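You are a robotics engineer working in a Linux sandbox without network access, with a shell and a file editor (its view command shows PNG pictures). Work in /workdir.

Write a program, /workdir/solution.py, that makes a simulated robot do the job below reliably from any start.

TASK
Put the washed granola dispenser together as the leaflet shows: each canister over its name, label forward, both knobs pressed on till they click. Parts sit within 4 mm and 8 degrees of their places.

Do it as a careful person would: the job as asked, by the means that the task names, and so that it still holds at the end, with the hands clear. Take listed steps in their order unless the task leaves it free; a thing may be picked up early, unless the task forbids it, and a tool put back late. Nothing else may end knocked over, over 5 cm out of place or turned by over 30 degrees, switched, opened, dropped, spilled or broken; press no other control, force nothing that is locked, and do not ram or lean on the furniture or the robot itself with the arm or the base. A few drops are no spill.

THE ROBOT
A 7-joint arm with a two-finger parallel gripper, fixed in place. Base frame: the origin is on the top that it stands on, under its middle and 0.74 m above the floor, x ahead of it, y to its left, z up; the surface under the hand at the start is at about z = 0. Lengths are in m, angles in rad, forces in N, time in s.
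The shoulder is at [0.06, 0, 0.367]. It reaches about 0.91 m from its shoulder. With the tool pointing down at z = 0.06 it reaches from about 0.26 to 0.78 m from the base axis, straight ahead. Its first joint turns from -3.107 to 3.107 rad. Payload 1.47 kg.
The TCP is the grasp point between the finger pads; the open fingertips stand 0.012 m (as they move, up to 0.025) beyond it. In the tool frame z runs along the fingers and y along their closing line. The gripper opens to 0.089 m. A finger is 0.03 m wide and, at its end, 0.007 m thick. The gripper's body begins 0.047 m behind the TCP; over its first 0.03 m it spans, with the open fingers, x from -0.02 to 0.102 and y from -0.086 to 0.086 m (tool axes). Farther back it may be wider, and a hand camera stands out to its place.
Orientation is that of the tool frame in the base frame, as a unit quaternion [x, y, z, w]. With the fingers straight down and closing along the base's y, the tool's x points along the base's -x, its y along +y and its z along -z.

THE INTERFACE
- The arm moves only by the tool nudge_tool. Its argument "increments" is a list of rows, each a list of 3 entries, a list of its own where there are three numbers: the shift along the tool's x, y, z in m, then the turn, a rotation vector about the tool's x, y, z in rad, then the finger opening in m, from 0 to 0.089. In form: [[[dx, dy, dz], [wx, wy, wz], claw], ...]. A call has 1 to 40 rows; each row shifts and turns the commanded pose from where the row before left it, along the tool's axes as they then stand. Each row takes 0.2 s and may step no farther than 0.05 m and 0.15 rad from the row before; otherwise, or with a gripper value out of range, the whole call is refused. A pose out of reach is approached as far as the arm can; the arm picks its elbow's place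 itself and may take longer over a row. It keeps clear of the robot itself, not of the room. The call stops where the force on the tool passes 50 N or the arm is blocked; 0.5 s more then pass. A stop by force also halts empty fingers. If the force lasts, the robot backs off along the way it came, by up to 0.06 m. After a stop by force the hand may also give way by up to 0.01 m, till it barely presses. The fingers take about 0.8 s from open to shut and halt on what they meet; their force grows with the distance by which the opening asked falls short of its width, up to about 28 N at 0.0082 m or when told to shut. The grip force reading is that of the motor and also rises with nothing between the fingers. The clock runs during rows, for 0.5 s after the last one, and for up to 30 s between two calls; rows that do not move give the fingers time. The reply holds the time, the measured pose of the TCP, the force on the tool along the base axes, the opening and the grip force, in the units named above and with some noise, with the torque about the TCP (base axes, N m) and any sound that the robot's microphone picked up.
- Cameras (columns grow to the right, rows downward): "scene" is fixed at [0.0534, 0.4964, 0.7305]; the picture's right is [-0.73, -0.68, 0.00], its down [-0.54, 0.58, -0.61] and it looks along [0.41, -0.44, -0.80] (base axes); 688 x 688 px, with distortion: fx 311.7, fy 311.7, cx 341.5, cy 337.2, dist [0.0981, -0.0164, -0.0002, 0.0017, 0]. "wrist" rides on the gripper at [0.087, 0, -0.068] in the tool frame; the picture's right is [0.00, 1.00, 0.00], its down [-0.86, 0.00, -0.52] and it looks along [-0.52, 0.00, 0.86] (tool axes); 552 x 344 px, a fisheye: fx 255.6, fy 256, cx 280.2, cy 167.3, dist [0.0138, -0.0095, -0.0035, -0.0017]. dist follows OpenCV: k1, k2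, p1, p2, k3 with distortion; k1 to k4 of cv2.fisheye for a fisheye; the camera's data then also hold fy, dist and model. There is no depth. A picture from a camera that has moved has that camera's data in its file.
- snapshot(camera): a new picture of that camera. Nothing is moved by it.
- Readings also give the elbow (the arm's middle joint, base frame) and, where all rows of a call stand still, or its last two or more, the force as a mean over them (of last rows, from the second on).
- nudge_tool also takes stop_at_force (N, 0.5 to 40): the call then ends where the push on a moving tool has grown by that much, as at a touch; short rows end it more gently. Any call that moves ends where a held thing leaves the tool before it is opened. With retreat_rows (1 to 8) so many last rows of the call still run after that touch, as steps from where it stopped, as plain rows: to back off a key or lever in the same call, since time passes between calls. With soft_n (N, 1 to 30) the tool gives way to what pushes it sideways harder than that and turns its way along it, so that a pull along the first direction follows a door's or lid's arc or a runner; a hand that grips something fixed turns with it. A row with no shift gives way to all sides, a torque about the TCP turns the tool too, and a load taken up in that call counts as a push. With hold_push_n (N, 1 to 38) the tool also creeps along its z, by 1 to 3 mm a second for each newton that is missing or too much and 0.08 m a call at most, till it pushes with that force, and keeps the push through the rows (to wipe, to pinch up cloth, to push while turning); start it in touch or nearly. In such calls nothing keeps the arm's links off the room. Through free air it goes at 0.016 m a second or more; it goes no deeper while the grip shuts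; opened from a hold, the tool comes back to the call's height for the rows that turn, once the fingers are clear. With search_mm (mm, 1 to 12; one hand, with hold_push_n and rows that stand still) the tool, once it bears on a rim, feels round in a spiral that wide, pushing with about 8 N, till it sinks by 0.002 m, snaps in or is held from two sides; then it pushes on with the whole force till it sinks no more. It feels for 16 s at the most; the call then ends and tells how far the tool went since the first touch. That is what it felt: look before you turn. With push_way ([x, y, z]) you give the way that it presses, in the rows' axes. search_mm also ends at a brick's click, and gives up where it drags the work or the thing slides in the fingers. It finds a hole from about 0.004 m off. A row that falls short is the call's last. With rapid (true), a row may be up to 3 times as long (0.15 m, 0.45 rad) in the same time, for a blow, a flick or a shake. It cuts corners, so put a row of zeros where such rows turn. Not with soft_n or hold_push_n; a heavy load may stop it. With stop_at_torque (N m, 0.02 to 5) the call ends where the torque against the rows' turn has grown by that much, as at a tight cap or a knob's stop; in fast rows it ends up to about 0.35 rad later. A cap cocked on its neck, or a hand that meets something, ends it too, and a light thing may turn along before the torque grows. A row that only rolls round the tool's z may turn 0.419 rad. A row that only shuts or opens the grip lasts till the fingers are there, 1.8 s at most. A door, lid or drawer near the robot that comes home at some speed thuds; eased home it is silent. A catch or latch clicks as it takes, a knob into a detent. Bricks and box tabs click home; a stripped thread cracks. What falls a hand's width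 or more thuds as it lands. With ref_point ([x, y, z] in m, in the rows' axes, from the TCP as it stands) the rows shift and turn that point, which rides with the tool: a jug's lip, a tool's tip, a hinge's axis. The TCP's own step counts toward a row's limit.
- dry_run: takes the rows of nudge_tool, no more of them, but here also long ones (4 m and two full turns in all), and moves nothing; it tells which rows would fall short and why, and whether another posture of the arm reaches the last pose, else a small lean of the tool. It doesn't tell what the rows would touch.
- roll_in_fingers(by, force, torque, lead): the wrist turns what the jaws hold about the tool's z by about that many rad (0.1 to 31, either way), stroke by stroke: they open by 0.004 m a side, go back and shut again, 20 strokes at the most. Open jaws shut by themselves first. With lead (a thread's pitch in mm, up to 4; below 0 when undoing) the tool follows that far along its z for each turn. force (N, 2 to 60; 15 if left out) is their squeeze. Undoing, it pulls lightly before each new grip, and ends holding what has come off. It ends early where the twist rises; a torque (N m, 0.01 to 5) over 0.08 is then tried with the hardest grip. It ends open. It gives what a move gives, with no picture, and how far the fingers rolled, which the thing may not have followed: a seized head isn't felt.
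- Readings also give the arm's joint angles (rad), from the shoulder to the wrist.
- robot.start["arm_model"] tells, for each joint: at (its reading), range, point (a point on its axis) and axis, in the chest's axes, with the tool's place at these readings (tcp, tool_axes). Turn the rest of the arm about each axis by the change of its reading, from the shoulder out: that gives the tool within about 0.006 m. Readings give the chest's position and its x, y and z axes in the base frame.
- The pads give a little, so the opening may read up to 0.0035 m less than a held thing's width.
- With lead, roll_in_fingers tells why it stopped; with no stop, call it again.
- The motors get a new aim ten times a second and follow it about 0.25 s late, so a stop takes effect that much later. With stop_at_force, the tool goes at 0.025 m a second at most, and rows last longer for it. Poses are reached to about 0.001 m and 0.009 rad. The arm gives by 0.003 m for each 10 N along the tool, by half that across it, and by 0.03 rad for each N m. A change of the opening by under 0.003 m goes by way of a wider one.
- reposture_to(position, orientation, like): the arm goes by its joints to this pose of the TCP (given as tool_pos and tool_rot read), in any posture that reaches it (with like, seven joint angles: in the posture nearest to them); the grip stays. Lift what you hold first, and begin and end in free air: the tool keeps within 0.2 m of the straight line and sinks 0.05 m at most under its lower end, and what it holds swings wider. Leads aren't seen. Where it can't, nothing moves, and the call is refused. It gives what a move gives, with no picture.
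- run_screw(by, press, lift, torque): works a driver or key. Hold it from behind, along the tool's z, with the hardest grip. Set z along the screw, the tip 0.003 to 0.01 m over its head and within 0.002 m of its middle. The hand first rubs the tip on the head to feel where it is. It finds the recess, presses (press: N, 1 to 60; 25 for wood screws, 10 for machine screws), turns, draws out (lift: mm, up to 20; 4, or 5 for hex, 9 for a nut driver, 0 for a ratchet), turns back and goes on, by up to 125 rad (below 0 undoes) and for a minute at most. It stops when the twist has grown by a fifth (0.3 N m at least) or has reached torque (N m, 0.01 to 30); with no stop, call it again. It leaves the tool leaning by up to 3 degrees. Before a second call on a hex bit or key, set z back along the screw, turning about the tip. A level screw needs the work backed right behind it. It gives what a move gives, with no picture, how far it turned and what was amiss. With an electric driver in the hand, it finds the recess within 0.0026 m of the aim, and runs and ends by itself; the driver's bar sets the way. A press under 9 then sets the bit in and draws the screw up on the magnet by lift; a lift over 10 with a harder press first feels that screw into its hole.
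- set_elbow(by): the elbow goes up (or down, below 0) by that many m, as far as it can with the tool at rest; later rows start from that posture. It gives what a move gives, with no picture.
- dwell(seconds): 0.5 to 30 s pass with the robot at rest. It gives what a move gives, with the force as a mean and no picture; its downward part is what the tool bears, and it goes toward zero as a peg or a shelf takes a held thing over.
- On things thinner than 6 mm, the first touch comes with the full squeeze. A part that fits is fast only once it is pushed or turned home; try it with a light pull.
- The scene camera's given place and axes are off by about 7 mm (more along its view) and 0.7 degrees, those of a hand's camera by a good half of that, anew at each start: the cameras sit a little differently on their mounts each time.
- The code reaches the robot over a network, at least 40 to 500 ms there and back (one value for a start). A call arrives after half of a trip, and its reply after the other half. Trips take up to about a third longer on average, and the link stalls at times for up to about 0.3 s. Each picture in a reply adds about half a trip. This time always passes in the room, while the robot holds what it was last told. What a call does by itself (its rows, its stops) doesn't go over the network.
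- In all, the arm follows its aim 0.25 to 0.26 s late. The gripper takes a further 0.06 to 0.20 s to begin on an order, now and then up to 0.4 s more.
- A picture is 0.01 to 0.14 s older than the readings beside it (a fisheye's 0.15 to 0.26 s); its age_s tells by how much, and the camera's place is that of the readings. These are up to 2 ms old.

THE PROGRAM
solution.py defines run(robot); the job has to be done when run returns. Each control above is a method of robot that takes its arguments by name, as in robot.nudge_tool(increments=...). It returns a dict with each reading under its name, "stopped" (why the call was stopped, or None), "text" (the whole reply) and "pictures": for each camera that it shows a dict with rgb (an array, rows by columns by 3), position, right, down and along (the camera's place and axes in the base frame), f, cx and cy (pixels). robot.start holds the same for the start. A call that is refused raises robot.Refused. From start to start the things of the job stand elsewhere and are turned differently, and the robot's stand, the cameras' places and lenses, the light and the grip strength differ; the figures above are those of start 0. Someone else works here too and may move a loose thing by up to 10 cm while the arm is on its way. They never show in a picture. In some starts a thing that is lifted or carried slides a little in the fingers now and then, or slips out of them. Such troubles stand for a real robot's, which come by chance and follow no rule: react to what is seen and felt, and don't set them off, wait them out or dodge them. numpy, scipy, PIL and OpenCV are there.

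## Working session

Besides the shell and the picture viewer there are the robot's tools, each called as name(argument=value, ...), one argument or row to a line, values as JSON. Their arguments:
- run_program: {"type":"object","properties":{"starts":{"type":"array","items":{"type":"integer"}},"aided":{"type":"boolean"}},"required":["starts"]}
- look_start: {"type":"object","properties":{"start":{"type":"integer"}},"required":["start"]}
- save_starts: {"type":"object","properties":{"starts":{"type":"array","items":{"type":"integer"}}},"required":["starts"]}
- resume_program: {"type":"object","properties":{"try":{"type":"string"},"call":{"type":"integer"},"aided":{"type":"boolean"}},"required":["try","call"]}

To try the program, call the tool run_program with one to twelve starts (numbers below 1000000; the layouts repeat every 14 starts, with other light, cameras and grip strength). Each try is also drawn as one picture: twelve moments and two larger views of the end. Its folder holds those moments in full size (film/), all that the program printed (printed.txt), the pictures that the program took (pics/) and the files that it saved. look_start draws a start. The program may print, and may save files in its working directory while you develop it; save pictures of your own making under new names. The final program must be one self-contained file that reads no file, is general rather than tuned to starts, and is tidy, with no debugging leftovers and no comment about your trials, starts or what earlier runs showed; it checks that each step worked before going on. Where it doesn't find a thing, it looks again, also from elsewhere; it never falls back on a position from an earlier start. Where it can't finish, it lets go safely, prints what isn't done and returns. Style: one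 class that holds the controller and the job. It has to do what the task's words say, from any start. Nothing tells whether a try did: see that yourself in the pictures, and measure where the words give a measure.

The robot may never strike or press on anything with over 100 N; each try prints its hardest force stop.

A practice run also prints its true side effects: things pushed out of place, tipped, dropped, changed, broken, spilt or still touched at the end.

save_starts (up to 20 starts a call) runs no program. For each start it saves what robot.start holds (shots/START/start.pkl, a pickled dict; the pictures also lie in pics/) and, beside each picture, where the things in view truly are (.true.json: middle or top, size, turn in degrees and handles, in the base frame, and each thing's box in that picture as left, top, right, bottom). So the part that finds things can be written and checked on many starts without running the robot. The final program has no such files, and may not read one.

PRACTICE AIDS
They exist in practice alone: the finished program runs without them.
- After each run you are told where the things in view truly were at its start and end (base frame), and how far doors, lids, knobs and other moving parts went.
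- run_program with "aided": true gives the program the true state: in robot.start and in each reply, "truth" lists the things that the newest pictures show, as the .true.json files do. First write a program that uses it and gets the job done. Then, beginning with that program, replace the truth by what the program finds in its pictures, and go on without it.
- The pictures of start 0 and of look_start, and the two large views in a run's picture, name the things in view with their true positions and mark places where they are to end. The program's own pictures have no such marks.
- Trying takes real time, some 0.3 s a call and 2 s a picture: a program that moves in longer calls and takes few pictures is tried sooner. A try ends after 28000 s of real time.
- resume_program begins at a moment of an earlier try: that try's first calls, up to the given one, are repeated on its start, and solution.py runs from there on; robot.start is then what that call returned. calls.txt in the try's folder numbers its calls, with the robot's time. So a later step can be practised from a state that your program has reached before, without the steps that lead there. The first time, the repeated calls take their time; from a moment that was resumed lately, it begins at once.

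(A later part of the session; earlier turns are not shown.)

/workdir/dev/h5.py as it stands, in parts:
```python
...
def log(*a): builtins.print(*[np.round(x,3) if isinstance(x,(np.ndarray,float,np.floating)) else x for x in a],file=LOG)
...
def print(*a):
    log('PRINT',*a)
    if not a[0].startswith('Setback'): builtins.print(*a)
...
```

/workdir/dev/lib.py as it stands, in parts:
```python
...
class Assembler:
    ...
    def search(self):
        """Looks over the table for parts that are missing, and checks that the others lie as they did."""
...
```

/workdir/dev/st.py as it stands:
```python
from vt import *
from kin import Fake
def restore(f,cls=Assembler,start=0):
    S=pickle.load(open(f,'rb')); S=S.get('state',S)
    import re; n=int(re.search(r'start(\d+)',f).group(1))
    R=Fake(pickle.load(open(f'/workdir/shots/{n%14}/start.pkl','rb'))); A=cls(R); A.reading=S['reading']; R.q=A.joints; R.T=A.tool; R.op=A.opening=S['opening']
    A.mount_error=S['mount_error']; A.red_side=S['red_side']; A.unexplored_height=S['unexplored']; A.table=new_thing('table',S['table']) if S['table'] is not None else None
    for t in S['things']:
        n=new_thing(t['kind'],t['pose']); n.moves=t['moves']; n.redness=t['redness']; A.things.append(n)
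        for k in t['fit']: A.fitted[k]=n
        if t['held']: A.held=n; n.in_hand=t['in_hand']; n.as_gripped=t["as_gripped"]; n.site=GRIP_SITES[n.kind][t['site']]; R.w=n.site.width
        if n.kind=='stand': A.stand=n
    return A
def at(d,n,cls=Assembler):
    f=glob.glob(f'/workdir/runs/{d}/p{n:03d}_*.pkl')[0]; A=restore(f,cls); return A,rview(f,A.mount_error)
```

```bash
cd /workdir; grep -v -E "^   (stand|leaflet|housing|canister|lid|wheel|knob) " runs/032_start83/log.txt | cut -c1-190 | head -90
```

```text
ADV 0
SEARCH ['spout'] [array([0.5815, 0.0423, 0.    ])]
   p008_check_find check spout [-0.142 -0.159  0.015] 0.789 148 False no truth [(0.25, 496)] 
   p010_check_find check spout [0.597 0.071 0.013] 0.728 1026 True no truth [(0.89, 514), (0.79, 1612)] 
  searched cpu 26.563 missing []
   spout [0.567 0.044 0.026] like 0.594 1441 no truth 0
   spout [0.597 0.071 0.013] like 0.728 1026 no truth 0
TAKE spout [0.567 0.044 0.026] cost 2.992 lean 41 t 322.5 call 41 cpu 30
   p011_follow_part follow spout False no truth like [(0.44, 371), (0.21, 268), (0.32, 137), (0.1, 199)] 
PRINT Setback: the spout is not where it was.
ADV 47
SEARCH ['spout'] [array([0.56674511, 0.04428258, 0.        ])]
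   p020_check_find check spout [0.545 0.1   0.029] 0.722 812 True no truth [(0.63, 514), (0.67, 1312)] 
  searched cpu 27.526 missing []
   spout [0.597 0.071 0.013] like 0.727 1253 no truth 0
   spout [0.545 0.1   0.029] like 0.722 812 no truth 0
TAKE spout [0.545 0.1   0.029] cost 4.45 lean 50 t 393.2 call 75 cpu 59
   p021_follow_part follow spout 1.303 no truth like [(0.6, 296), (0.46, 158), (0.11, 138), (0.03, 117)] 
   p022_follow_part follow spout False no truth like [(0.48, 263), (0.07, 144), (0.16, 265), (0.27, 120)] 
PRINT Setback: the spout is not where it was.
ADV 87
SEARCH ['spout'] [array([0.54435682, 0.09893398, 0.        ])]
  searched cpu 66.257 missing ['spout']
   spout [0.597 0.071 0.013] like 0.836 3485 no truth 0
   p044_search_dispenser seated spout False misfit 1.28 0.6 no truth like 0.29 3
   p047_search_dispenser seated spout False misfit 1.833 0.869 no truth like 0.548 3
PRINT Setback ondisp p047_search_dispenser 0.963 no truth
ADV 175
   p049_inspect seated spout False misfit 48.73 66.827 no truth like 1.02 2
   p051_inspect seated spout False misfit 48.706 66.934 no truth like 0.972 4
PRINT Setback: the spout does not sit in its place.
ADV 186
TAKE spout [0.574 0.042 0.127] cost 5.82 lean 38 t 661.1 call 186 cpu 183
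   p052_follow_part follow spout 0.946 no truth like [(1.04, 301), (0.3, 166), (0.17, 224), (0.24, 290)] 
   STOP 192 nudge_tool 16 4 move/feel_way/take/take/advance t 683.9 [0.5656, 0.0792, 0.192] F [0.3, 0.2, -0.4] op 0.029 0.0 stopped in row 15: the force on the tool changed by as much as was
   p053_follow_part follow spout 0.877 no truth like [(0.8, 198), (0.66, 143), (0.52, 162), (0.45, 169)] 
   gripped 0.007
   p054_insert hand 1 steady 0.60 no truth slid 0.88 no truth shift [ 1.  -0.8  4.3] turn 1.9
   p055_measure_grip hand 2 steady 0.63 no truth slid 0.82 no truth shift [ 5.4  0.1 -1.5] turn 2.4
   p056_has_slid hand 1 steady 0.79 no truth slid 0.84 no truth shift [-4.4 -0.6  7. ] turn 1.0
   press spout True left -0.674 clicked False
ADV 221
   p058_inspect seated spout True misfit 0.765 0.29 no truth like 1.035 2
ADV 227
TAKE knob [ 0.616 -0.068  0.   ] cost 1.464 lean 0 t 743.0 call 227 cpu 195
   p059_follow_part follow knob 0.254 no truth like [(1.09, 88), (0.89, 88), (0.4, 84), (0.02, 51)] 
   p060_follow_part follow knob 0.9 no truth like [(1.03, 90), (0.8, 90), (0.4, 86), (0.11, 92)] 
   gripped 0.034
PUT knob
   p061_put_down hand 1 steady 1.16 no truth slid 1.15 no truth shift [-1.8 -0.8  0.2] turn 0.8
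   p062_follow_part follow knob 0.309 no truth like [(1.08, 88), (0.88, 88), (0.38, 84), (0.15, 88)] 
ADV 256
TAKE wheel [ 0.74  -0.068  0.019] cost 3.111 lean 7 t 798.9 call 256 cpu 209
   p063_follow_part follow wheel 0.954 no truth like [(0.91, 204), (0.89, 204), (0.87, 204), (0.15, 99)] 
   p064_follow_part follow wheel 1.637 no truth like [(0.96, 97), (0.94, 99), (0.95, 93), (0.19, 121)] 
   gripped 0.008
PUT wheel
   p065_put_down hand 1 steady 0.25 no truth slid 0.58 no truth shift [-3.4  0.1 17.3] turn 13.0
   p066_measure_grip hand 2 steady 0.39 no truth slid 0.70 no truth shift [-0.7  0.1 16.9] turn 12.9
   p067_follow_part follow wheel 5.193 no truth like [(0.94, 201), (0.86, 203), (0.93, 201), (0.12, 208)] 
ADV 288
TAKE wheel [ 0.713 -0.105  0.019] cost 3.353 lean 7 t 867.0 call 288 cpu 233
   p068_follow_part follow wheel 0.439 no truth like [(0.94, 200), (0.94, 200), (0.87, 198), (0.14, 184)] 
   p069_follow_part follow wheel 0.364 no truth like [(0.79, 198), (0.78, 198), (0.74, 196), (0.17, 88)] 
   gripped 0.008
PUT wheel
   p070_put_down hand 1 steady 0.82 no truth slid 0.86 no truth shift [ 0.3  0.  -0.8] turn 0.6
   STOP 313 nudge_tool 5 4 move/feel_way/put_down/put_down/bring_out t 934.3 [0.2919, 0.3369, 0.0315] F [-0.2, -0.5, 0.3] op 0.0078 27.5 stopped in row 5: the force on the tool changed by as
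   p071_follow_part follow wheel 1.467 no truth like [(0.91, 200), (0.91, 200), (0.83, 198), (0.06, 118)] 
ADV 320
PUSH spout [0.597 0.071 0.013]
PRINT Setback pushed to [0.497 0.029 0.   ]
PRINT Setback: the spout is out of reach.
ADV 329
SEARCH ['spout'] [array([0.49704235, 0.02923028, 0.        ])]
   p080_check_find check spout [0.556 0.083 0.012] 0.904 740 True no truth [(1.04, 388), (0.95, 1139)] 
  searched cpu 28.675 missing []
   spout [0.573 0.07  0.087] like 0.963 890 no truth 0
   spout [0.556 0.083 0.012] like 0.904 740 no truth 0
PUSH spout [0.556 0.083 0.012]
PRINT Setback pushed to [0.518 0.083 0.   ]
PRINT Setback: the spout is out of reach.
ADV 365
SEARCH ['spout'] [array([0.51802646, 0.08253099, 0.        ])]
   p089_check_find check spout [0.547 0.089 0.012] 0.841 823 True no truth [(0.93, 354), (0.89, 1153)] 
  searched cpu 25.625 missing []
   spout [0.573 0.07  0.087] like 0.963 890 no truth 0
   spout [0.547 0.089 0.012] like 0.841 823 no truth 0
PUSH spout [0.547 0.089 0.012]
PRINT Setback pushed to [0.655 0.089 0.   ]
```

View /workdir/runs/032_start83/film.png

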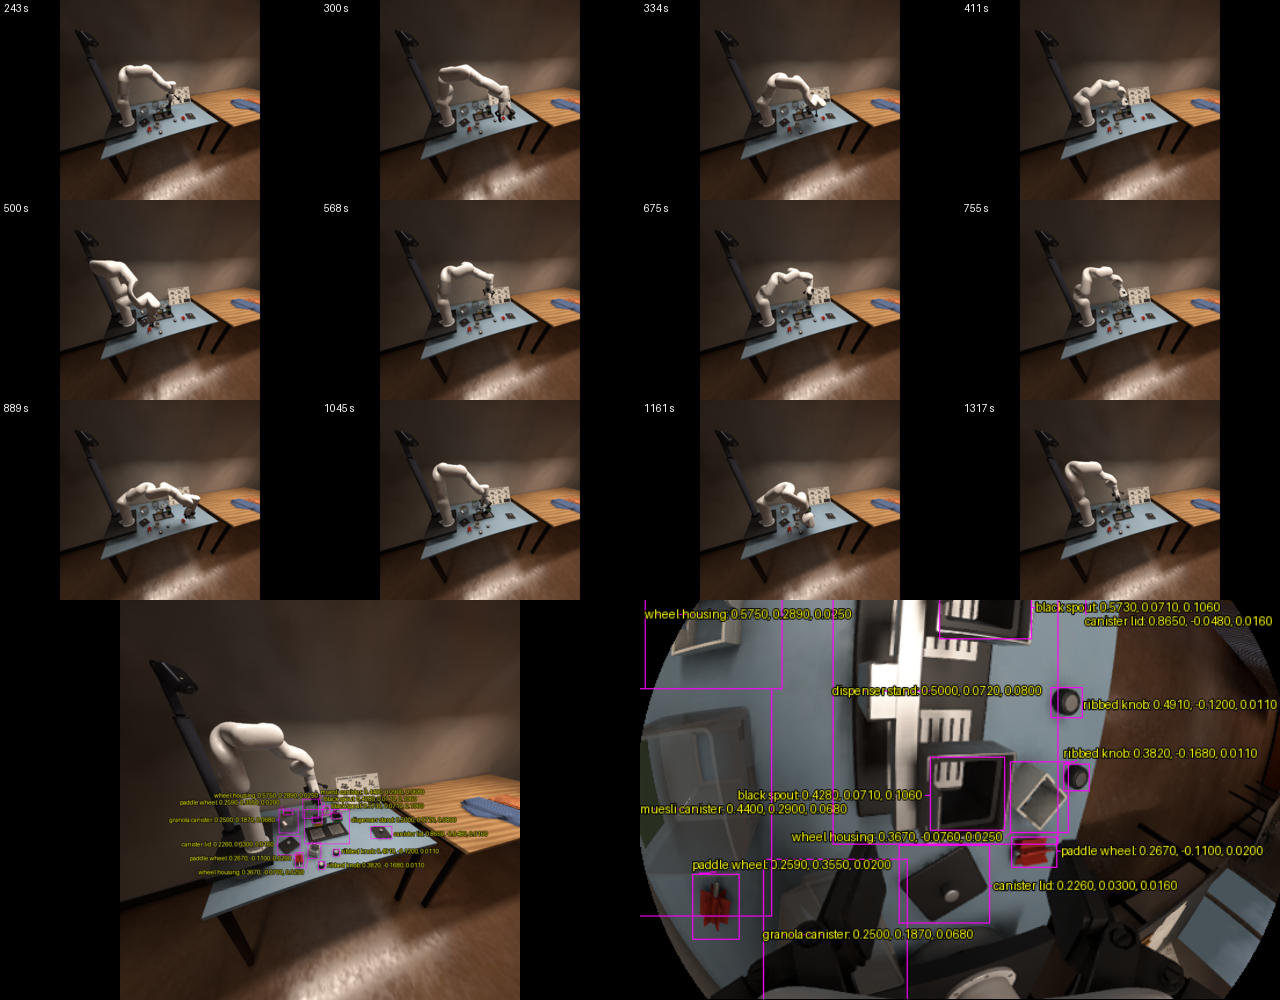

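```bash
cd /workdir; grep -v -E "^   (stand|leaflet|housing|canister|lid|wheel|knob) " runs/032_start83/log.txt | cut -c1-170 | sed -n 91,125p; grep -E "push_out" runs/032_start83/calls2.txt | cut -c1-170
```

```text
PRINT Setback: the spout is out of reach.
ADV 404
SEARCH ['spout'] [array([0.6553681 , 0.08876182, 0.        ])]
   p098_check_find check spout [0.58  0.115 0.011] 0.975 932 True no truth [(0.97, 538), (0.98, 1470)] 
  searched cpu 32.13 missing []
   spout [0.573 0.07  0.087] like 0.963 890 no truth 0
   spout [0.58  0.115 0.011] like 0.975 932 no truth 0
TAKE spout [0.58  0.115 0.011] cost 5.727 lean 54 t 1241.8 call 434 cpu 350
   p099_follow_part follow spout 0.469 no truth like [(0.94, 252), (0.03, 227), (0.11, 294), (0.11, 249)] 
   p100_follow_part follow spout 2.077 no truth like [(0.66, 188), (0.03, 143), (0.42, 135), (0.27, 114)] 
   gripped 0.058
   p101_insert hand 1 steady 0.65 no truth slid 0.91 no truth shift [ 0.5 -0.1  2.9] turn 4.8
   p102_measure_grip hand 2 steady 0.68 no truth slid 0.85 no truth shift [ 1.8 -0.1  4.5] turn 8.3
   p103_has_slid hand 1 steady 0.78 no truth slid 0.81 no truth shift [16.  -0.3  3.3] turn 13.8
   press spout True left -0.712 clicked False
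ADV 475
   p105_inspect seated spout True misfit 0.884 1.254 no truth like 0.975 2
ADV 481
Traceback (most recent call last):
  File "solution.py", line 2249, in run
    try: A.run()
         ~~~~~^^
  File "solution.py", line 2092, in run
    self.advance()
    ~~~~~~~~~~~~^^
  File "solution.py", line 2218, in advance
    if s.open_places()[0][0]==UNTIL: raise KeyError('until')
                                     ^^^^^^^^^^^^^^^^^^^^^^^
KeyError: 'until'

END t 1316.7 cpu 359.4 pics 106 calls 481
321 nudge_tool 3 None grip/push_out/push_out/advance/advance t 951.0 [0.2897, 0.3375, 0.1362] F [-0.4, -0.6, -0.5] op 0.0002 20.4 None ['mean force: [0.09, -0.05, -0.25]'
322 reposture_to 0 None travel/push_out/push_out/advance/advance t 952.7 [0.4483, 0.3849, 0.2297] F [0.6, 0.6, -0.1] op 0.0002 19.6 None [] [0.59, 0.281, 0.084, 2.049, 0.
323 reposture_to 0 None travel/push_out/push_out/advance/advance t 954.0 [0.6095, 0.3693, 0.3693] F [0.6, 0.0, -1.0] op 0.0002 20.1 None [] [0.33, 0.38, 0.098, 1.646, 0.9
324 reposture_to 0 None travel/push_out/push_out/advance/advance t 955.5 [0.7051, 0.1826, 0.2131] F [0.3, 0.5, -0.2] op 0.0002 20.1 None [] [-0.003, 0.883, 0.007, 1.274, 
325 reposture_to 0 None travel/push_out/push_out/advance/advance t 957.7 [0.6709, -0.0178, 0.0709] F [-0.3, 0.5, -0.5] op 0.0002 20.4 None [] [-0.422, 1.396, 0.051, 0.894
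326 nudge_tool 23 4 move/feel_way/push_out/push_out/advance t 963.8 [0.6705, 0.0628, 0.0424] F [0.2, -0.4, 0.0] op 0.0002 20.2 None [] [-0.295, 1.34, 0.054, 1.084, 1.112,
327 nudge_tool 36 3 move/push_out/push_out/advance/advance t 971.7 [0.5702, 0.0249, 0.0426] F [-0.7, 0.4, 0.0] op 0.0002 20.0 None [] [-0.375, 1.098, 0.0, 1.564, 1.101, 1
328 nudge_tool 14 None move/push_out/push_out/advance/advance t 975.2 [0.67, 0.0661, 0.0413] F [0.1, -0.5, 0.0] op 0.0002 19.7 None [] [-0.3, 1.349, 0.072, 1.075, 1.1, 1.
329 nudge_tool 12 None move/push_out/push_out/advance/advance t 978.3 [0.6732, -0.0192, 0.0711] F [-0.4, 0.3, -0.8] op 0.0002 20.1 None [] [-0.421, 1.4, 0.047, 0.883, 1.0
359 nudge_tool 3 None grip/push_out/push_out/advance/advance t 1056.0 [0.5087, 0.0351, 0.2] F [0.4, -0.4, -0.4] op 0.0 22.3 None ['mean force: [-0.1, -0.03, 0.13]'] [0.15
360 reposture_to 0 None travel/push_out/push_out/advance/advance t 1060.6 [0.5294, -0.0348, 0.1416] F [0.9, -0.5, -0.4] op 0.0 22.5 None [] [-0.333, 0.55, -0.014, 1.93, 0
361 reposture_to 0 None travel/push_out/push_out/advance/advance t 1063.4 [0.6148, -0.0383, 0.0779] F [-0.6, 0.7, 1.1] op 0.0 21.9 None [] [-0.454, 1.189, -0.009, 1.255, 
362 nudge_tool 23 4 move/feel_way/push_out/push_out/advance t 1068.7 [0.6147, 0.0473, 0.0501] F [0.6, 0.6, 1.1] op 0.0 23.0 None [] [-0.354, 1.169, 0.059, 1.398, 1.087, 1
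363 nudge_tool 13 3 move/push_out/push_out/advance/advance t 1072.0 [0.5772, 0.047, 0.0497] F [0.6, 0.0, -0.4] op 0.0 22.9 None [] [-0.356, 1.077, 0.033, 1.581, 1.108, 1.
364 nudge_tool 5 None move/push_out/push_out/advance/advance t 1073.7 [0.6142, 0.0485, 0.049] F [0.1, 0.7, -0.7] op 0.0 22.0 None [] [-0.347, 1.168, 0.051, 1.405, 1.101, 
365 nudge_tool 12 None move/push_out/push_out/advance/advance t 1076.8 [0.6149, -0.0385, 0.0777] F [0.4, 0.8, 0.2] op 0.0 22.5 None [] [-0.468, 1.182, 0.012, 1.267, 1.011
396 nudge_tool 3 None grip/push_out/push_out/advance/advance t 1149.0 [0.5467, 0.1556, 0.2001] F [-0.6, 0.7, 0.1] op 0.0002 21.0 None ['mean force: [-0.16, 0.04, -0.01]']
397 reposture_to 0 None travel/push_out/push_out/advance/advance t 1150.7 [0.6457, 0.0982, 0.2824] F [-0.1, -0.6, 0.3] op 0.0002 21.2 None [] [0.066, 0.276, 0.037, 1.923,
398 reposture_to 0 None travel/push_out/push_out/advance/advance t 1152.1 [0.7215, -0.0331, 0.3922] F [-0.3, -0.5, 0.2] op 0.0002 21.4 None [] [-0.192, 0.244, 0.066, 1.81
399 reposture_to 0 None travel/push_out/push_out/advance/advance t 1153.7 [0.6229, -0.053, 0.1737] F [0.1, 0.2, -0.5] op 0.0002 21.3 None [] [-0.363, 0.578, 0.028, 1.817,
400 reposture_to 0 None travel/push_out/push_out/advance/advance t 1155.2 [0.4882, -0.0324, 0.0775] F [0.6, -0.2, 0.4] op 0.0002 22.0 None [] [-0.557, 0.908, 0.012, 1.826
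401 nudge_tool 23 4 move/feel_way/push_out/push_out/advance t 1160.5 [0.4882, 0.0527, 0.0496] F [-0.3, 0.0, 0.6] op 0.0002 21.3 None [] [-0.464, 0.918, 0.101, 1.939, 1.06
402 nudge_tool 37 3 move/push_out/push_out/advance/advance t 1168.6 [0.5956, 0.0533, 0.0494] F [0.4, -0.1, 0.7] op 0.0002 21.4 None [] [-0.403, 1.122, 0.124, 1.508, 1.051
403 nudge_tool 14 None move/push_out/push_out/advance/advance t 1172.1 [0.4885, 0.0536, 0.0507] F [0.6, 1.3, 1.1] op 0.0002 21.3 None [] [-0.471, 0.916, 0.11, 1.944, 1.06
404 nudge_tool 12 None move/push_out/push_out/advance/advance t 1175.2 [0.4877, -0.0333, 0.0766] F [0.0, -0.4, 0.4] op 0.0002 21.2 None [] [-0.565, 0.909, 0.019, 1.826, 0
```

resume_program(
  try="029_start80",
  call=224,
)

```text
start 80: the program ran to its end; ended at 657 s after 177 calls; force stops 0; side effects: none; picture: runs/033_start80/film.png
truly, at the start (base frame, m): black spout middle [0.556, -0.158, 0.019], turned -89.0 degrees; wheel housing middle [0.438, -0.06, 0.025], turned 86.0 degrees; paddle wheel middle [0.262, -0.091, 0.02], turned -7.0 degrees; granola canister middle [0.249, 0.138, 0.068], turned 30.0 degrees; canister lid middle [0.457, 0.254, 0.016], turned 60.0 degrees; black spout middle [0.435, -0.156, 0.019], turned 178.0 degrees; wheel housing middle [0.734, 0.035, 0.025], turned 64.0 degrees; paddle wheel middle [0.73, -0.102, 0.02], turned -17.0 degrees; muesli canister middle [0.735, 0.155, 0.068], turned 0.0 degrees; canister lid middle [0.876, -0.003, 0.016], turned 46.0 degrees; ribbed knob middle [0.331, -0.056, 0.011], turned 129.0 degrees; ribbed knob middle [0.839, -0.155, 0.011], turned -33.0 degrees; dispenser stand middle [0.5, 0.071, 0.08], turned 0.0 degrees
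truly, at the end (base frame, m): black spout middle [0.572, 0.07, 0.106], turned 0.0 degrees; wheel housing middle [0.33, 0.341, 0.025], turned 150.0 degrees; paddle wheel middle [0.262, -0.091, 0.02], turned -7.0 degrees; granola canister middle [0.249, 0.138, 0.068], turned 30.0 degrees; canister lid middle [0.457, 0.254, 0.016], turned 60.0 degrees; black spout middle [0.428, 0.07, 0.106], turned -180.0 degrees; wheel housing middle [0.734, 0.035, 0.025], turned 64.0 degrees; paddle wheel middle [0.73, -0.102, 0.02], turned -17.0 degrees; muesli canister middle [0.735, 0.155, 0.068], turned 0.0 degrees; canister lid middle [0.876, -0.003, 0.016], turned 46.0 degrees; ribbed knob middle [0.331, -0.056, 0.011], turned 129.0 degrees; ribbed knob middle [0.839, -0.155, 0.011], turned -33.0 degrees; dispenser stand middle [0.5, 0.071, 0.08], turned 0.0 degrees
^^^^^^^^^^^^^^^^^^^^^
KeyError: 'until'
```

resume_program(
  try="029_start79",
  call=259,
)

```text
start 79: the program ran to its end; ended at 1962 s after 725 calls; force stops 0; side effects: none; picture: runs/034_start79/film.png
truly, at the start (base frame, m): black spout middle [0.364, 0.313, 0.019], turned 144.0 degrees; wheel housing middle [0.299, -0.012, 0.025], turned 78.0 degrees; paddle wheel middle [0.185, -0.038, 0.02], turned 15.0 degrees; granola canister middle [0.242, 0.271, 0.068], turned 1.0 degrees; canister lid middle [0.181, 0.116, 0.016], turned 82.0 degrees; black spout middle [0.591, -0.083, 0.019], turned 108.0 degrees; wheel housing middle [0.763, -0.076, 0.025], turned -142.0 degrees; paddle wheel middle [0.675, -0.002, 0.02], turned -2.0 degrees; muesli canister middle [0.679, 0.185, 0.068], turned 85.0 degrees; canister lid middle [0.878, 0.184, 0.016], turned 131.0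 degrees; ribbed knob middle [0.415, -0.008, 0.011], turned -150.0 degrees; ribbed knob middle [0.512, -0.063, 0.011], turned 26.0 degrees
truly, at the end (base frame, m): black spout middle [0.387, 0.112, 0.142], turned 25.0 degrees; wheel housing middle [0.299, -0.012, 0.025], turned 78.0 degrees; paddle wheel middle [0.185, -0.038, 0.02], turned 15.0 degrees; granola canister middle [0.08, 0.374, 0.068], turned 60.0 degrees; canister lid middle [0.321, 0.352, 0.016], turned 90.0 degrees; black spout middle [0.522, 0.12, 0.106], turned 0.0 degrees; wheel housing middle [0.763, -0.076, 0.025], turned -142.0 degrees; paddle wheel middle [0.675, -0.002, 0.02], turned -2.0 degrees; muesli canister middle [0.679, 0.185, 0.068], turned 85.0 degrees; canister lid middle [0.878, 0.184, 0.016], turned 131.0 degrees; ribbed knob middle [0.415, -0.008, 0.011], turned -150.0 degrees; ribbed knob middle [0.512, -0.063, 0.011], turned 26.0 degrees; dispenser stand middle [0.45, 0.121, 0.08], turned 0.0 degrees
Not done: left spout, left housing, right housing, left wheel, right wheel, left knob, right knob, left canister, right canister, left lid, right lid.
```

```bash
cd /workdir; grep -v -E "^   (stand|leaflet|housing|canister|lid|wheel|knob) " runs/034_start79/log.txt | cut -c1-160 | grep -v -E "follow|hand " | head -110
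```

```text
ADV 0
SEARCH ['spout'] [array([0.3919, 0.1035, 0.    ])]
   p020_check_find check spout [0.378 0.097 0.026] 0.754 3066 False no truth [(0.45, 558)] 
  searched cpu 70.868 missing ['spout']
   spout [0.523 0.12  0.087] like 1.0 0 no truth 0
   p023_search_dispenser seated spout False misfit 1.969 0.884 no truth like 0.554 3
PRINT Setback ondisp p023_search_dispenser 1.155 no truth
ADV 90
   p025_inspect seated spout False misfit 68.376 88.966 no truth like 1.12 2
   p027_inspect seated spout False misfit 68.767 89.215 no truth like 1.088 4
PRINT Setback: the spout does not sit in its place.
ADV 101
TAKE spout [0.398 0.096 0.148] cost 5.254 lean 74 t 660.0 call 101 cpu 105
   STOP 108 nudge_tool 16 4 move/feel_way/take/take/advance t 683.6 [0.3579, 0.1329, 0.2051] F [1.1, 0.3, 0.4] op 0.0284 0.4 stopped in row 9: the force on the 
   STOP 109 nudge_tool 36 4 move/feel_way/take/take/advance t 685.0 [0.3582, 0.1337, 0.2041] F [1.6, 0.7, 0.4] op 0.0284 0.0 stopped in row 4: the force on the 
PRINT Setback: the fingers met something on their way to the spout.
ADV 111
TAKE spout [0.4   0.097 0.148] cost 5.259 lean 74 t 687.5 call 111 cpu 106
PRINT Setback: the spout is not where it was.
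ADV 116
SEARCH ['spout'] [array([0.39978556, 0.09728964, 0.        ])]
   p036_sweep_table check spout [0.792 0.5   0.015] 0.809 210 False no truth [(1.03, 5749), (1.34, 444), (1.32, 442), (1.18, 1307)] 
   p038_check_find check spout [0.495 0.175 0.013] 0.747 739 False no truth [(0.56, 511)] 
   p040_check_find check spout [0.491 0.167 0.051] 0.671 632 False no truth [(0.59, 390)] 
   p042_check_find check spout [0.489 0.151 0.028] 0.626 571 False no truth [(0.61, 521)] 
   p054_sweep_table check spout [0.809 0.478 0.028] 0.764 146 False no truth [(1.04, 14921), (1.34, 1014), (1.33, 1127), (1.2, 2778)] 
   p056_check_find check spout [0.398 0.111 0.013] 0.711 3463 False no truth [(0.35, 413)] 
   p056_check_find check spout [0.792 0.5   0.015] 0.809 210 False no truth [] 
  searched cpu 77.378 missing ['spout']
   spout [0.523 0.12  0.087] like 1.0 0 no truth 0
   p059_search_dispenser seated spout False misfit 3.716 1.49 no truth like 0.545 3
PRINT Setback ondisp p059_search_dispenser 1.098 no truth
ADV 221
   p061_inspect seated spout False misfit 67.776 104.611 no truth like 1.157 2
   p063_inspect seated spout False misfit 67.558 104.498 no truth like 1.108 4
PRINT Setback: the spout does not sit in its place.
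ADV 232
PUSH spout [0.4   0.098 0.147]
   STOP 236 nudge_tool 40 3 move/push_out/push_out/advance/advance t 934.2 [0.3827, 0.0786, 0.176] F [-0.2, -0.9, 1.2] op 0.0 22.1 stopped in row 11: the force 
PRINT Setback pushed to [0.479 0.291 0.   ]
PRINT Setback: the spout is out of reach.
ADV 238
SEARCH ['spout'] [array([0.47945771, 0.29050877, 0.        ])]
   p072_check_find check spout [-0.185  0.376  0.015] 0.833 164 False no truth [(0.19, 473)] 
   p074_check_find check spout [0.409 0.165 0.009] 0.796 1153 True no truth [(0.65, 363), (0.75, 1473)] 
  searched cpu 35.733 missing []
   spout [0.523 0.12  0.087] like 1.0 0 no truth 0
   spout [0.409 0.165 0.009] like 0.796 1153 no truth 0
TAKE canister [0.243 0.27  0.   ] cost 1.275 lean 0 t 1019.3 call 283 cpu 259
   gripped 0.003
PUT canister
ADV 312
TAKE spout [0.409 0.165 0.009] cost 6.225 lean 35 t 1072.9 call 312 cpu 266
PRINT Setback: the spout is not where it was.
ADV 318
SEARCH ['spout'] [array([0.40903479, 0.16494403, 0.        ])]
   p086_sweep_table check spout [0.781 0.521 0.019] 0.861 258 False no truth [(1.02, 5865), (1.33, 475), (1.32, 461), (1.18, 1339)] 
   p088_check_find check spout [0.527 0.159 0.028] 0.79 573 False no truth [(0.34, 447)] 
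   p090_check_find check spout [0.333 0.164 0.049] 0.715 1236 True no truth [(0.65, 547), (0.7, 1764)] 
  searched cpu 29.997 missing []
   spout [0.523 0.12  0.087] like 1.0 0 no truth 0
   spout [0.333 0.164 0.049] like 0.715 1236 no truth 0
TAKE canister [0.202 0.373 0.   ] cost 1.194 lean 0 t 1155.8 call 353 cpu 302
   gripped 0.003
PUT canister
ADV 382
PUSH spout [0.333 0.164 0.049]
PRINT Setback pushed to [0.333 0.312 0.   ]
PRINT Setback: the spout is out of reach.
ADV 390
SEARCH ['spout'] [array([0.3333936 , 0.31219276, 0.        ])]
  searched cpu 100.158 missing ['spout']
   spout [0.523 0.12  0.087] like 1.0 0 no truth 0
   p116_search_dispenser seated spout False misfit 2.672 0.662 no truth like 0.522 3
PRINT Setback ondisp p116_search_dispenser 1.102 no truth
ADV 471
   p118_inspect seated spout False misfit 68.985 108.352 no truth like 1.106 2
   p120_inspect seated spout False misfit 68.772 108.25 no truth like 1.11 4
PRINT Setback: the spout does not sit in its place.
ADV 482
PUSH spout [0.4   0.098 0.148]
   STOP 486 nudge_tool 40 3 move/push_out/push_out/advance/advance t 1481.7 [0.3915, 0.0838, 0.1881] F [0.1, -1.2, 0.2] op 0.0001 23.4 stopped in row 13: the fo
PRINT Setback pushed to [0.32 0.29 0.  ]
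PRINT Setback: the spout is out of reach.
ADV 488
SEARCH ['spout'] [array([0.32041828, 0.28987483, 0.        ])]
  searched cpu 80.806 missing ['spout']
   spout [0.523 0.12  0.087] like 1.0 0 no truth 0
   p142_search_dispenser seated spout False misfit 3.541 0.43 no truth like 0.541 3
PRINT Setback ondisp p142_search_dispenser 1.133 no truth
ADV 572
   p144_inspect seated spout False misfit 68.888 107.622 no truth like 1.113 2
   p146_inspect seated spout False misfit 68.788 107.52 no truth like 1.104 4
PRINT Setback: the spout does not sit in its place.
ADV 583
PUSH spout [0.4   0.098 0.148]
   STOP 587 nudge_tool 40 3 move/push_out/push_out/advance/advance t 1717.9 [0.3918, 0.0811, 0.1868] F [0.0, 0.7, -0.1] op 0.0 20.2 stopped in row 12: the force
PRINT Setback pushed to [0.32 0.29 0.  ]
PRINT Setback: the spout is out of reach.
ADV 589
SEARCH ['spout'] [array([0.32015668, 0.28970572, 0.        ])]
   p155_check_find check spout [0.373 0.181 0.027] 0.62 1111 False no truth [(0.2, 372)] 
   p169_check_find check spout [0.362 0.17  0.051] 0.616 3142 True no truth [(0.76, 611), (0.69, 3877)] 
  searched cpu 72.276 missing []
   spout [0.523 0.12  0.087] like 1.0 0 no truth 0
   spout [0.362 0.17  0.051] like 0.616 3142 no truth 0
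TAKE lid [0.181 0.116 0.   ] cost 2.146 lean 32 t 1880.3 call 673 cpu 668
   gripped 0.023
PUT lid
ADV 705
```

View /workdir/runs/034_start79/film.png

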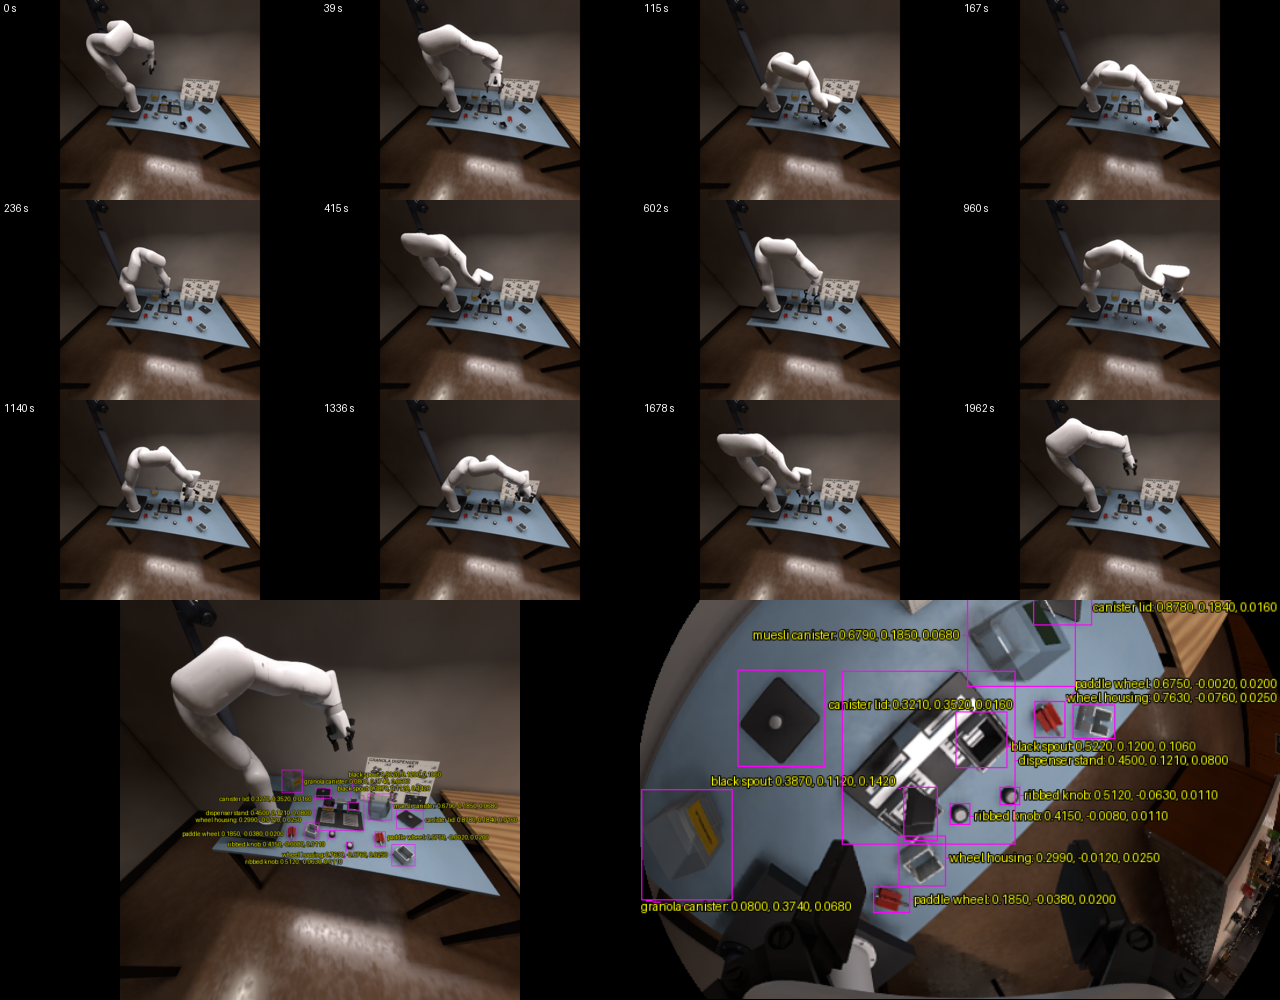

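```bash
cd /workdir/dev; cat iv.py; cat y3.py; ./py iv.py 420 3 034_start79:25,26,27,28,29,30 2>&1 | tail -3; sed -n 100,116p ../runs/034_start79/calls2.txt | cut -c1-150; grep -E "p02[89]|p03[01]" ../runs/034_start79/log.txt | cut -c1-150
```

```text
from st import *
# usage: iv.py size cols run:n,n,n ...
ims=[]; size=float(sys.argv[1])
for a in sys.argv[3:]:
    d,ns=a.split(':')
    for n in map(int,ns.split(',')):
        A,v=at(d,n); T=[new_thing(A.held.kind,v.tool@A.held.as_gripped)] if A.held else []
        if not T and 'follow' in v.name: T=[min(A.loose(),key=lambda t:np.linalg.norm((t.pose-v.tool)[:3,3]))]
        c=T[0].pose[:3,3] if T else transform(v.camera,(0,0,0.22))
        im=draw(v,T,centre=c,size=size,out=330) if size else draw(v,T); cv2.putText(im,d[-2:]+' '+v.name.split('/')[-1][1:12],(3,14),0,0.5,(255,255,0),1); ims.append(im)
mont(ims,'../v/a.png',int(sys.argv[2]),1)
from st import *
ims=[]
for a in sys.argv[1:]:
    d,ns=a.split(':')
    for n in map(int,ns.split(',')):
        A,v=at(d,n); c=transform(v.camera,(0,0,0.22))
        im=draw(v,[],centre=c,size=0.2,out=330); cv2.putText(im,d[-2:]+' '+v.name.split('/')[-1][1:12],(3,14),0,0.5,(255,255,0),1); ims.append(im)
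mont(ims,'../v/a.png',4,1)
135 dwell 0 None look/<lambda>/look_at/sweep_table/search t 719.0 [0.6859, 0.2601, 0.3465] F [-0.1, -0.1, 0.1] op 0.0885 0.1 None ['mean force: [0.28,
137 reposture_to 0 None travel/look_at/sweep_table/search/search t 720.4 [0.7121, 0.0229, 0.3469] F [0.1, -0.9, -0.3] op 0.0885 0.1 None [] [0.15, 0.3
138 dwell 0 None look/<lambda>/look_at/sweep_table/search t 721.5 [0.7123, 0.022, 0.3472] F [0.3, -0.4, -0.5] op 0.0885 0.1 None ['mean force: [-0.02,
140 reposture_to 0 None travel/look_at/check_find/check_find/gather t 745.7 [0.5222, 0.2026, 0.2079] F [0.7, 0.9, -0.1] op 0.0885 0.0 None [] [0.548, 
141 dwell 0 None look/<lambda>/look_at/check_find/check_find t 746.7 [0.5222, 0.2026, 0.2079] F [-0.2, 0.4, -0.5] op 0.0885 0.0 None ['mean force: [0.
143 reposture_to 0 None travel/look_at/check_find/check_find/gather t 751.3 [0.4941, 0.2423, 0.1995] F [-0.1, -0.3, 0.5] op 0.0885 0.0 None [] [0.518,
144 dwell 0 None look/<lambda>/look_at/check_find/check_find t 752.4 [0.4941, 0.2422, 0.1995] F [-0.1, 0.8, 0.7] op 0.0885 0.0 None ['mean force: [0.0
146 reposture_to 0 None travel/look_at/check_find/check_find/gather t 753.8 [0.5001, 0.1778, 0.2123] F [-0.1, -0.3, 0.6] op 0.0885 0.1 None [] [0.422,
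147 dwell 0 None look/<lambda>/look_at/check_find/check_find t 754.9 [0.5001, 0.1774, 0.212] F [-0.4, 0.1, 0.7] op 0.0885 0.0 None ['mean force: [0.03
149 reposture_to 0 None travel/look_at/check_find/check_find/gather t 757.1 [0.4416, 0.214, 0.2] F [0.1, -0.3, 0.5] op 0.0885 0.0 None [] [0.45, 0.084
150 dwell 0 None look/<lambda>/look_at/check_find/check_find t 758.2 [0.4419, 0.2138, 0.2001] F [0.1, 0.1, -0.4] op 0.0885 0.1 None ['mean force: [0.1
152 reposture_to 0 None travel/look_at/check_find/check_find/gather t 760.5 [0.5025, 0.1791, 0.216] F [0.3, -0.3, 0.5] op 0.0885 0.0 None [] [0.386, 0
153 dwell 0 None look/<lambda>/look_at/check_find/check_find t 761.6 [0.5026, 0.1795, 0.2162] F [-0.1, -0.3, -0.3] op 0.0885 0.1 None ['mean force: [0
155 reposture_to 0 None travel/look_at/check_find/check_find/gather t 763.8 [0.4441, 0.2156, 0.2035] F [0.1, 1.1, 0.2] op 0.0885 0.0 None [] [0.415, 0
156 dwell 0 None look/<lambda>/look_at/check_find/check_find t 764.9 [0.4443, 0.2155, 0.2036] F [-0.2, 0.6, -0.3] op 0.0885 0.0 None ['mean force: [-0
158 reposture_to 0 None travel/look_at/sweep_table/search/search t 768.1 [0.512, 0.0981, 0.2343] F [0.0, 0.0, 0.3] op 0.0885 0.0 None [] [0.218, 0.131
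159 dwell 0 None look/<lambda>/look_at/sweep_table/search t 769.1 [0.5119, 0.0983, 0.2343] F [0.4, 1.2, -0.2] op 0.0885 0.0 None ['mean force: [-0.2, 
   p028_follow_part follow spout 1.542 no truth like [(0.91, 30), (0.58, 200), (0.56, 306), (0.64, 231)] 
   p029_follow_part follow spout False no truth like [(0.51, 172)] 
```

View /workdir/v/a.png

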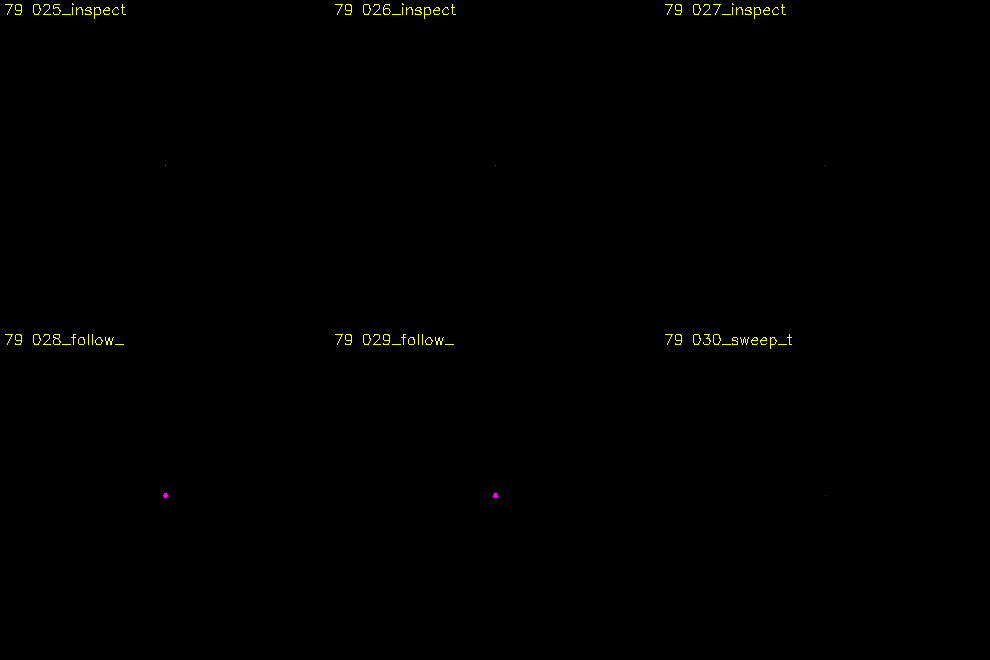

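```bash
cd /workdir/dev; ./py iv.py 0.16 4 034_start79:24,25,26,27,28,29,61,62 2>&1 | tail -3; grep -E "^(10[0-9]|11[0-6]) " ../runs/034_start79/calls2.txt | cut -c1-150
```

```text
100 dwell 0 None look/<lambda>/look_at/inspect/advance t 660.0 [0.3506, 0.1077, 0.2867] F [-0.4, 0.0, 0.4] op 0.0889 0.1 None ['mean force: [0.07, 0.0
102 nudge_tool 3 None grip/take/take/advance/advance t 670.2 [0.3506, 0.1076, 0.2866] F [0.2, -0.2, -0.4] op 0.0284 0.1 None ['mean force: [-0.1, -0.2
103 reposture_to 0 None travel/take/take/advance/advance t 673.7 [0.3194, 0.0895, 0.2402] F [0.2, -0.3, 0.3] op 0.0284 0.2 None [] [0.689, -0.25, 0.05
104 reposture_to 0 None travel/take/take/advance/advance t 677.2 [0.3655, 0.1415, 0.2674] F [0.5, -0.1, 0.6] op 0.0284 0.1 None [] [0.927, 0.075, 0.20
105 dwell 0 None look/<lambda>/follow_part/follow_part/take t 678.2 [0.3655, 0.1412, 0.2672] F [0.2, 0.7, -0.4] op 0.0284 0.1 None ['mean force: [0.15
107 nudge_tool 10 4 move/feel_way/take/take/advance t 681.2 [0.3646, 0.1404, 0.2288] F [1.5, 0.0, -0.7] op 0.0284 0.1 None [] [0.923, 0.187, 0.206, 2.
108 nudge_tool 16 4 move/feel_way/take/take/advance t 683.6 [0.3579, 0.1329, 0.2051] F [1.1, 0.3, 0.4] op 0.0284 0.4 stopped in row 9: the force on th
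109 nudge_tool 36 4 move/feel_way/take/take/advance t 685.0 [0.3582, 0.1337, 0.2041] F [1.6, 0.7, 0.4] op 0.0284 0.0 stopped in row 4: the force on th
110 nudge_tool 3 None move/leave_by/take/take/advance t 686.1 [0.3644, 0.1387, 0.2269] F [0.0, 0.8, 0.1] op 0.0284 0.0 None [] [0.916, 0.185, 0.208, 2
111 nudge_tool 4 None move/leave_by/take/take/advance t 687.5 [0.3649, 0.1411, 0.2678] F [0.2, -0.5, -0.2] op 0.0284 0.0 None [] [0.918, 0.054, 0.22, 
112 nudge_tool 3 None grip/take/take/advance/advance t 688.9 [0.3649, 0.141, 0.2677] F [0.4, -0.7, 0.4] op 0.0284 0.1 None ['mean force: [0.0, 0.07, 0
113 reposture_to 0 None travel/take/take/advance/advance t 693.2 [0.366, 0.1412, 0.2673] F [-0.3, -0.2, 0.6] op 0.0284 0.1 None [] [1.086, 0.058, 0.04
114 dwell 0 None look/<lambda>/follow_part/follow_part/take t 694.2 [0.366, 0.1412, 0.2673] F [0.5, -0.4, 0.6] op 0.0284 0.0 None ['mean force: [0.1, 
116 nudge_tool 1 None move/leave_by/take/take/advance t 695.2 [0.3648, 0.1412, 0.2673] F [0.2, 0.5, 0.0] op 0.0284 0.0 None [] [1.087, 0.056, 0.051, 2
```

View /workdir/v/a.png

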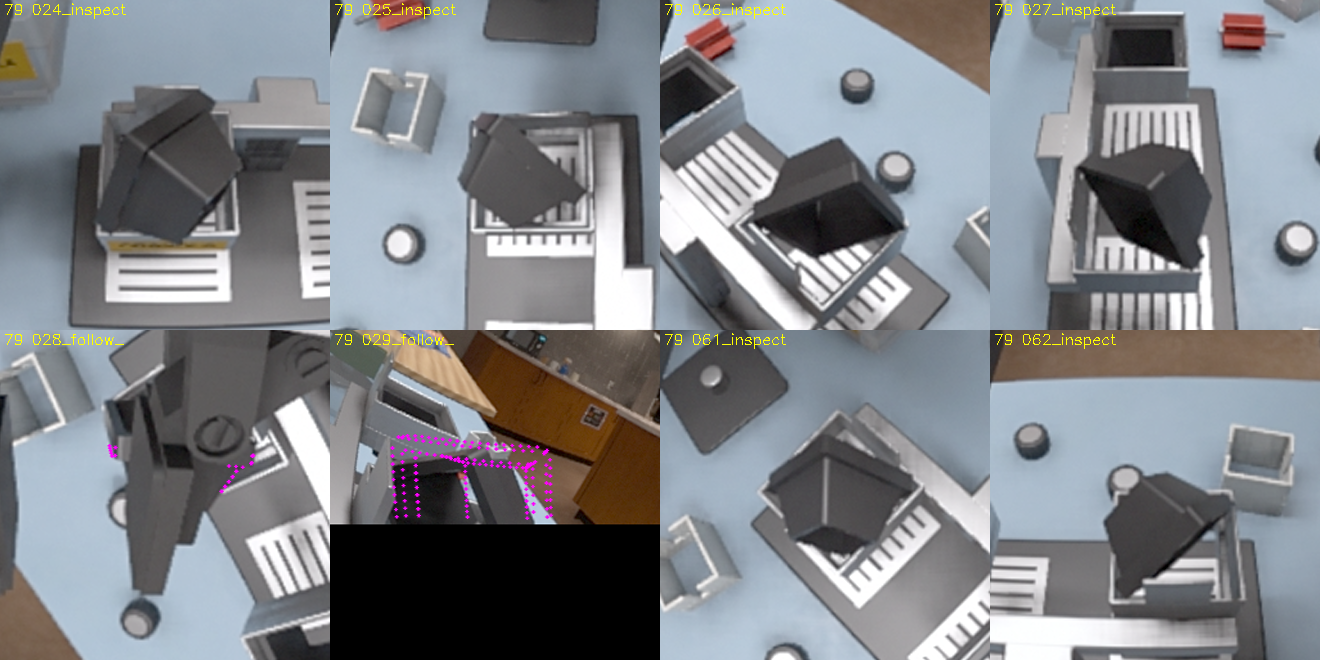

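```bash
cd /workdir; cat > dev/z1.py <<'EOF'
import re,glob
for f in sorted(glob.glob('/workdir/runs/0[23]*/log.txt')):
    run=f.split('/')[-2]
    if int(run[:3])<26: continue
    L=open(f).read().split('\n'); out=[]
    for i,l in enumerate(L):
        m=re.search(r'check (\w+) \[(.*?)\] ([\d.]+) (\d+) True (.*?) \[(.*)\]',l)
        if m:
            sc=[float(x) for x in re.findall(r'\(([\d.]+),',m.group(6))]
            nxt=next((x for x in L[i+1:] if x.startswith(('PRINT','   gripped'))),'')
            out.append('%s %s/%s %s %s'%(m.group(1)[:4],m.group(3)[:4],sc[0],'' if 'no truth' in m.group(5) else 'e%d'%max(abs(float(x)) for x in re.search(r'\[(.*?)\]',m.group(5)).group(1).split()),'G' if 'gripped' in nxt else 'x'))
    if out: print(run[:3],run[9:],' | '.join(out))
EOF
python dev/z1.py
```

```text
Traceback (most recent call last):
  File "/workdir/dev/z1.py", line 11, in <module>
    out.append('%s %s/%s %s %s'%(m.group(1)[:4],m.group(3)[:4],sc[0],'' if 'no truth' in m.group(5) else 'e%d'%max(abs(float(x)) for x in re.search(r'\[(.*?)\]',m.group(5)).group(1).split()),'G' if 'gripped' in nxt else 'x'))
                                                                                                                                          ^^^^^^^^^^^^^^^^^^^^^^^^^^^^^^^^^^^^^^^^
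AttributeError: 'NoneType' object has no attribute 'group'
```

```bash
cd /workdir; cat > dev/z1.py <<'EOF'
import re,glob
for f in sorted(glob.glob('/workdir/runs/0[23]*/log.txt')):
    run=f.split('/')[-2]
    if int(run[:3])<26: continue
    L=open(f).read().split('\n'); out=[]
    for i,l in enumerate(L):
        m=re.search(r'check (\w+) \[(.*?)\] ([\d.]+) (\d+) True (no truth|err \[.*?\])',l)
        if m:
            sc=[float(x) for x in re.findall(r'\(([\d.]+),',l)]
            nxt=next((x for x in L[i+1:] if x.startswith(('PRINT','   gripped'))),'')
            e='' if 'no truth' in l else 'e%d'%max(abs(float(x)) for x in m.group(5)[5:-1].split())
            out.append('%s %s/%s %s%s'%(m.group(1)[:2],m.group(3)[:4],max(sc[:len(sc)//2]) if len(sc)>1 else sc,e,'G' if 'gripped' in nxt else 'x'))
    if out: print(run[:3],run[9:],' | '.join(out))
EOF
python dev/z1.py
```

```text
026 54 sp 1.11/1.18 e1G
026 57 kn 1.18/1.08 e1G | li 1.01/1.08 e0G
026 63 ca 1.04/1.07 e0G
027 54 li 0.77/1.1 e0G
027 65 wh 1.08/1.06 e1G | li 1.02/1.13 e1G | li 0.93/0.96 e0G | ca 0.60/0.72 e0G | li 1.10/1.11 e1G
027 68 wh 1.09/1.06 e0G | ca 1.14/1.08 e0G
027 69 ho 0.95/1.13 e0x | ho 0.95/1.05 e1G | wh 1.06/0.99 e0G | wh 1.06/1.02 e1G | li 0.92/1.08 e1G | li 1.0/1.08 e1G
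028 54 sp 1.04/1.12 e1G | sp 1.15/1.17 e0G
028 73 li 1.01/1.09 e0G
029 78 sp 1.09/1.03 e0G | sp 1.08/1.03 e1G | sp 0.96/1.01 e1G | sp 1.02/1.12 e1G
029 79 sp 1.12/1.18 e0G | sp 0.82/0.64 e71x | sp 0.73/0.71 e70x | sp 0.66/0.68 e118x
029 80 sp 1.2/1.14 e1G | sp 1.12/1.15 e0G | sp 1.15/1.14 e0x | sp 1.16/1.08 e0x | sp 1.16/1.13 e1x | sp 1.16/1.16 e0x | sp 1.14/1.08 e0x | sp 1.15/1.05 e0x | sp 1.15/1.08 e0x | sp 1.14/1.17 e0x | sp 1.15/1.15 e0x | sp 1.13/1.14 e0x
029 81 sp 0.96/1.11 e0G | sp 1.11/1.0 e0G
029 82 sp 1.12/1.19 e0G | sp 1.03/1.08 e1G
029 83 sp 0.92/0.94 e1G
030 85 wh 1.07/1.0 G | li 0.89/1.06 G
030 87 sp 0.93/1.03 G
030 89 sp 1.13/1.11 G | kn 1.23/1.16 G
030 90 kn 1.25/1.22 G
030 91 ho 1.13/1.08 G
032 83 sp 0.72/0.89 x | sp 0.72/0.63 x | sp 0.90/1.04 x | sp 0.84/0.93 x | sp 0.97/0.97 G
033 80 ho 1.21/1.18 G | sp 1.18/1.1 G | sp 1.21/1.15 G
034 79 sp 0.79/0.65 G | sp 0.71/0.65 G | sp 0.61/0.76 G
```

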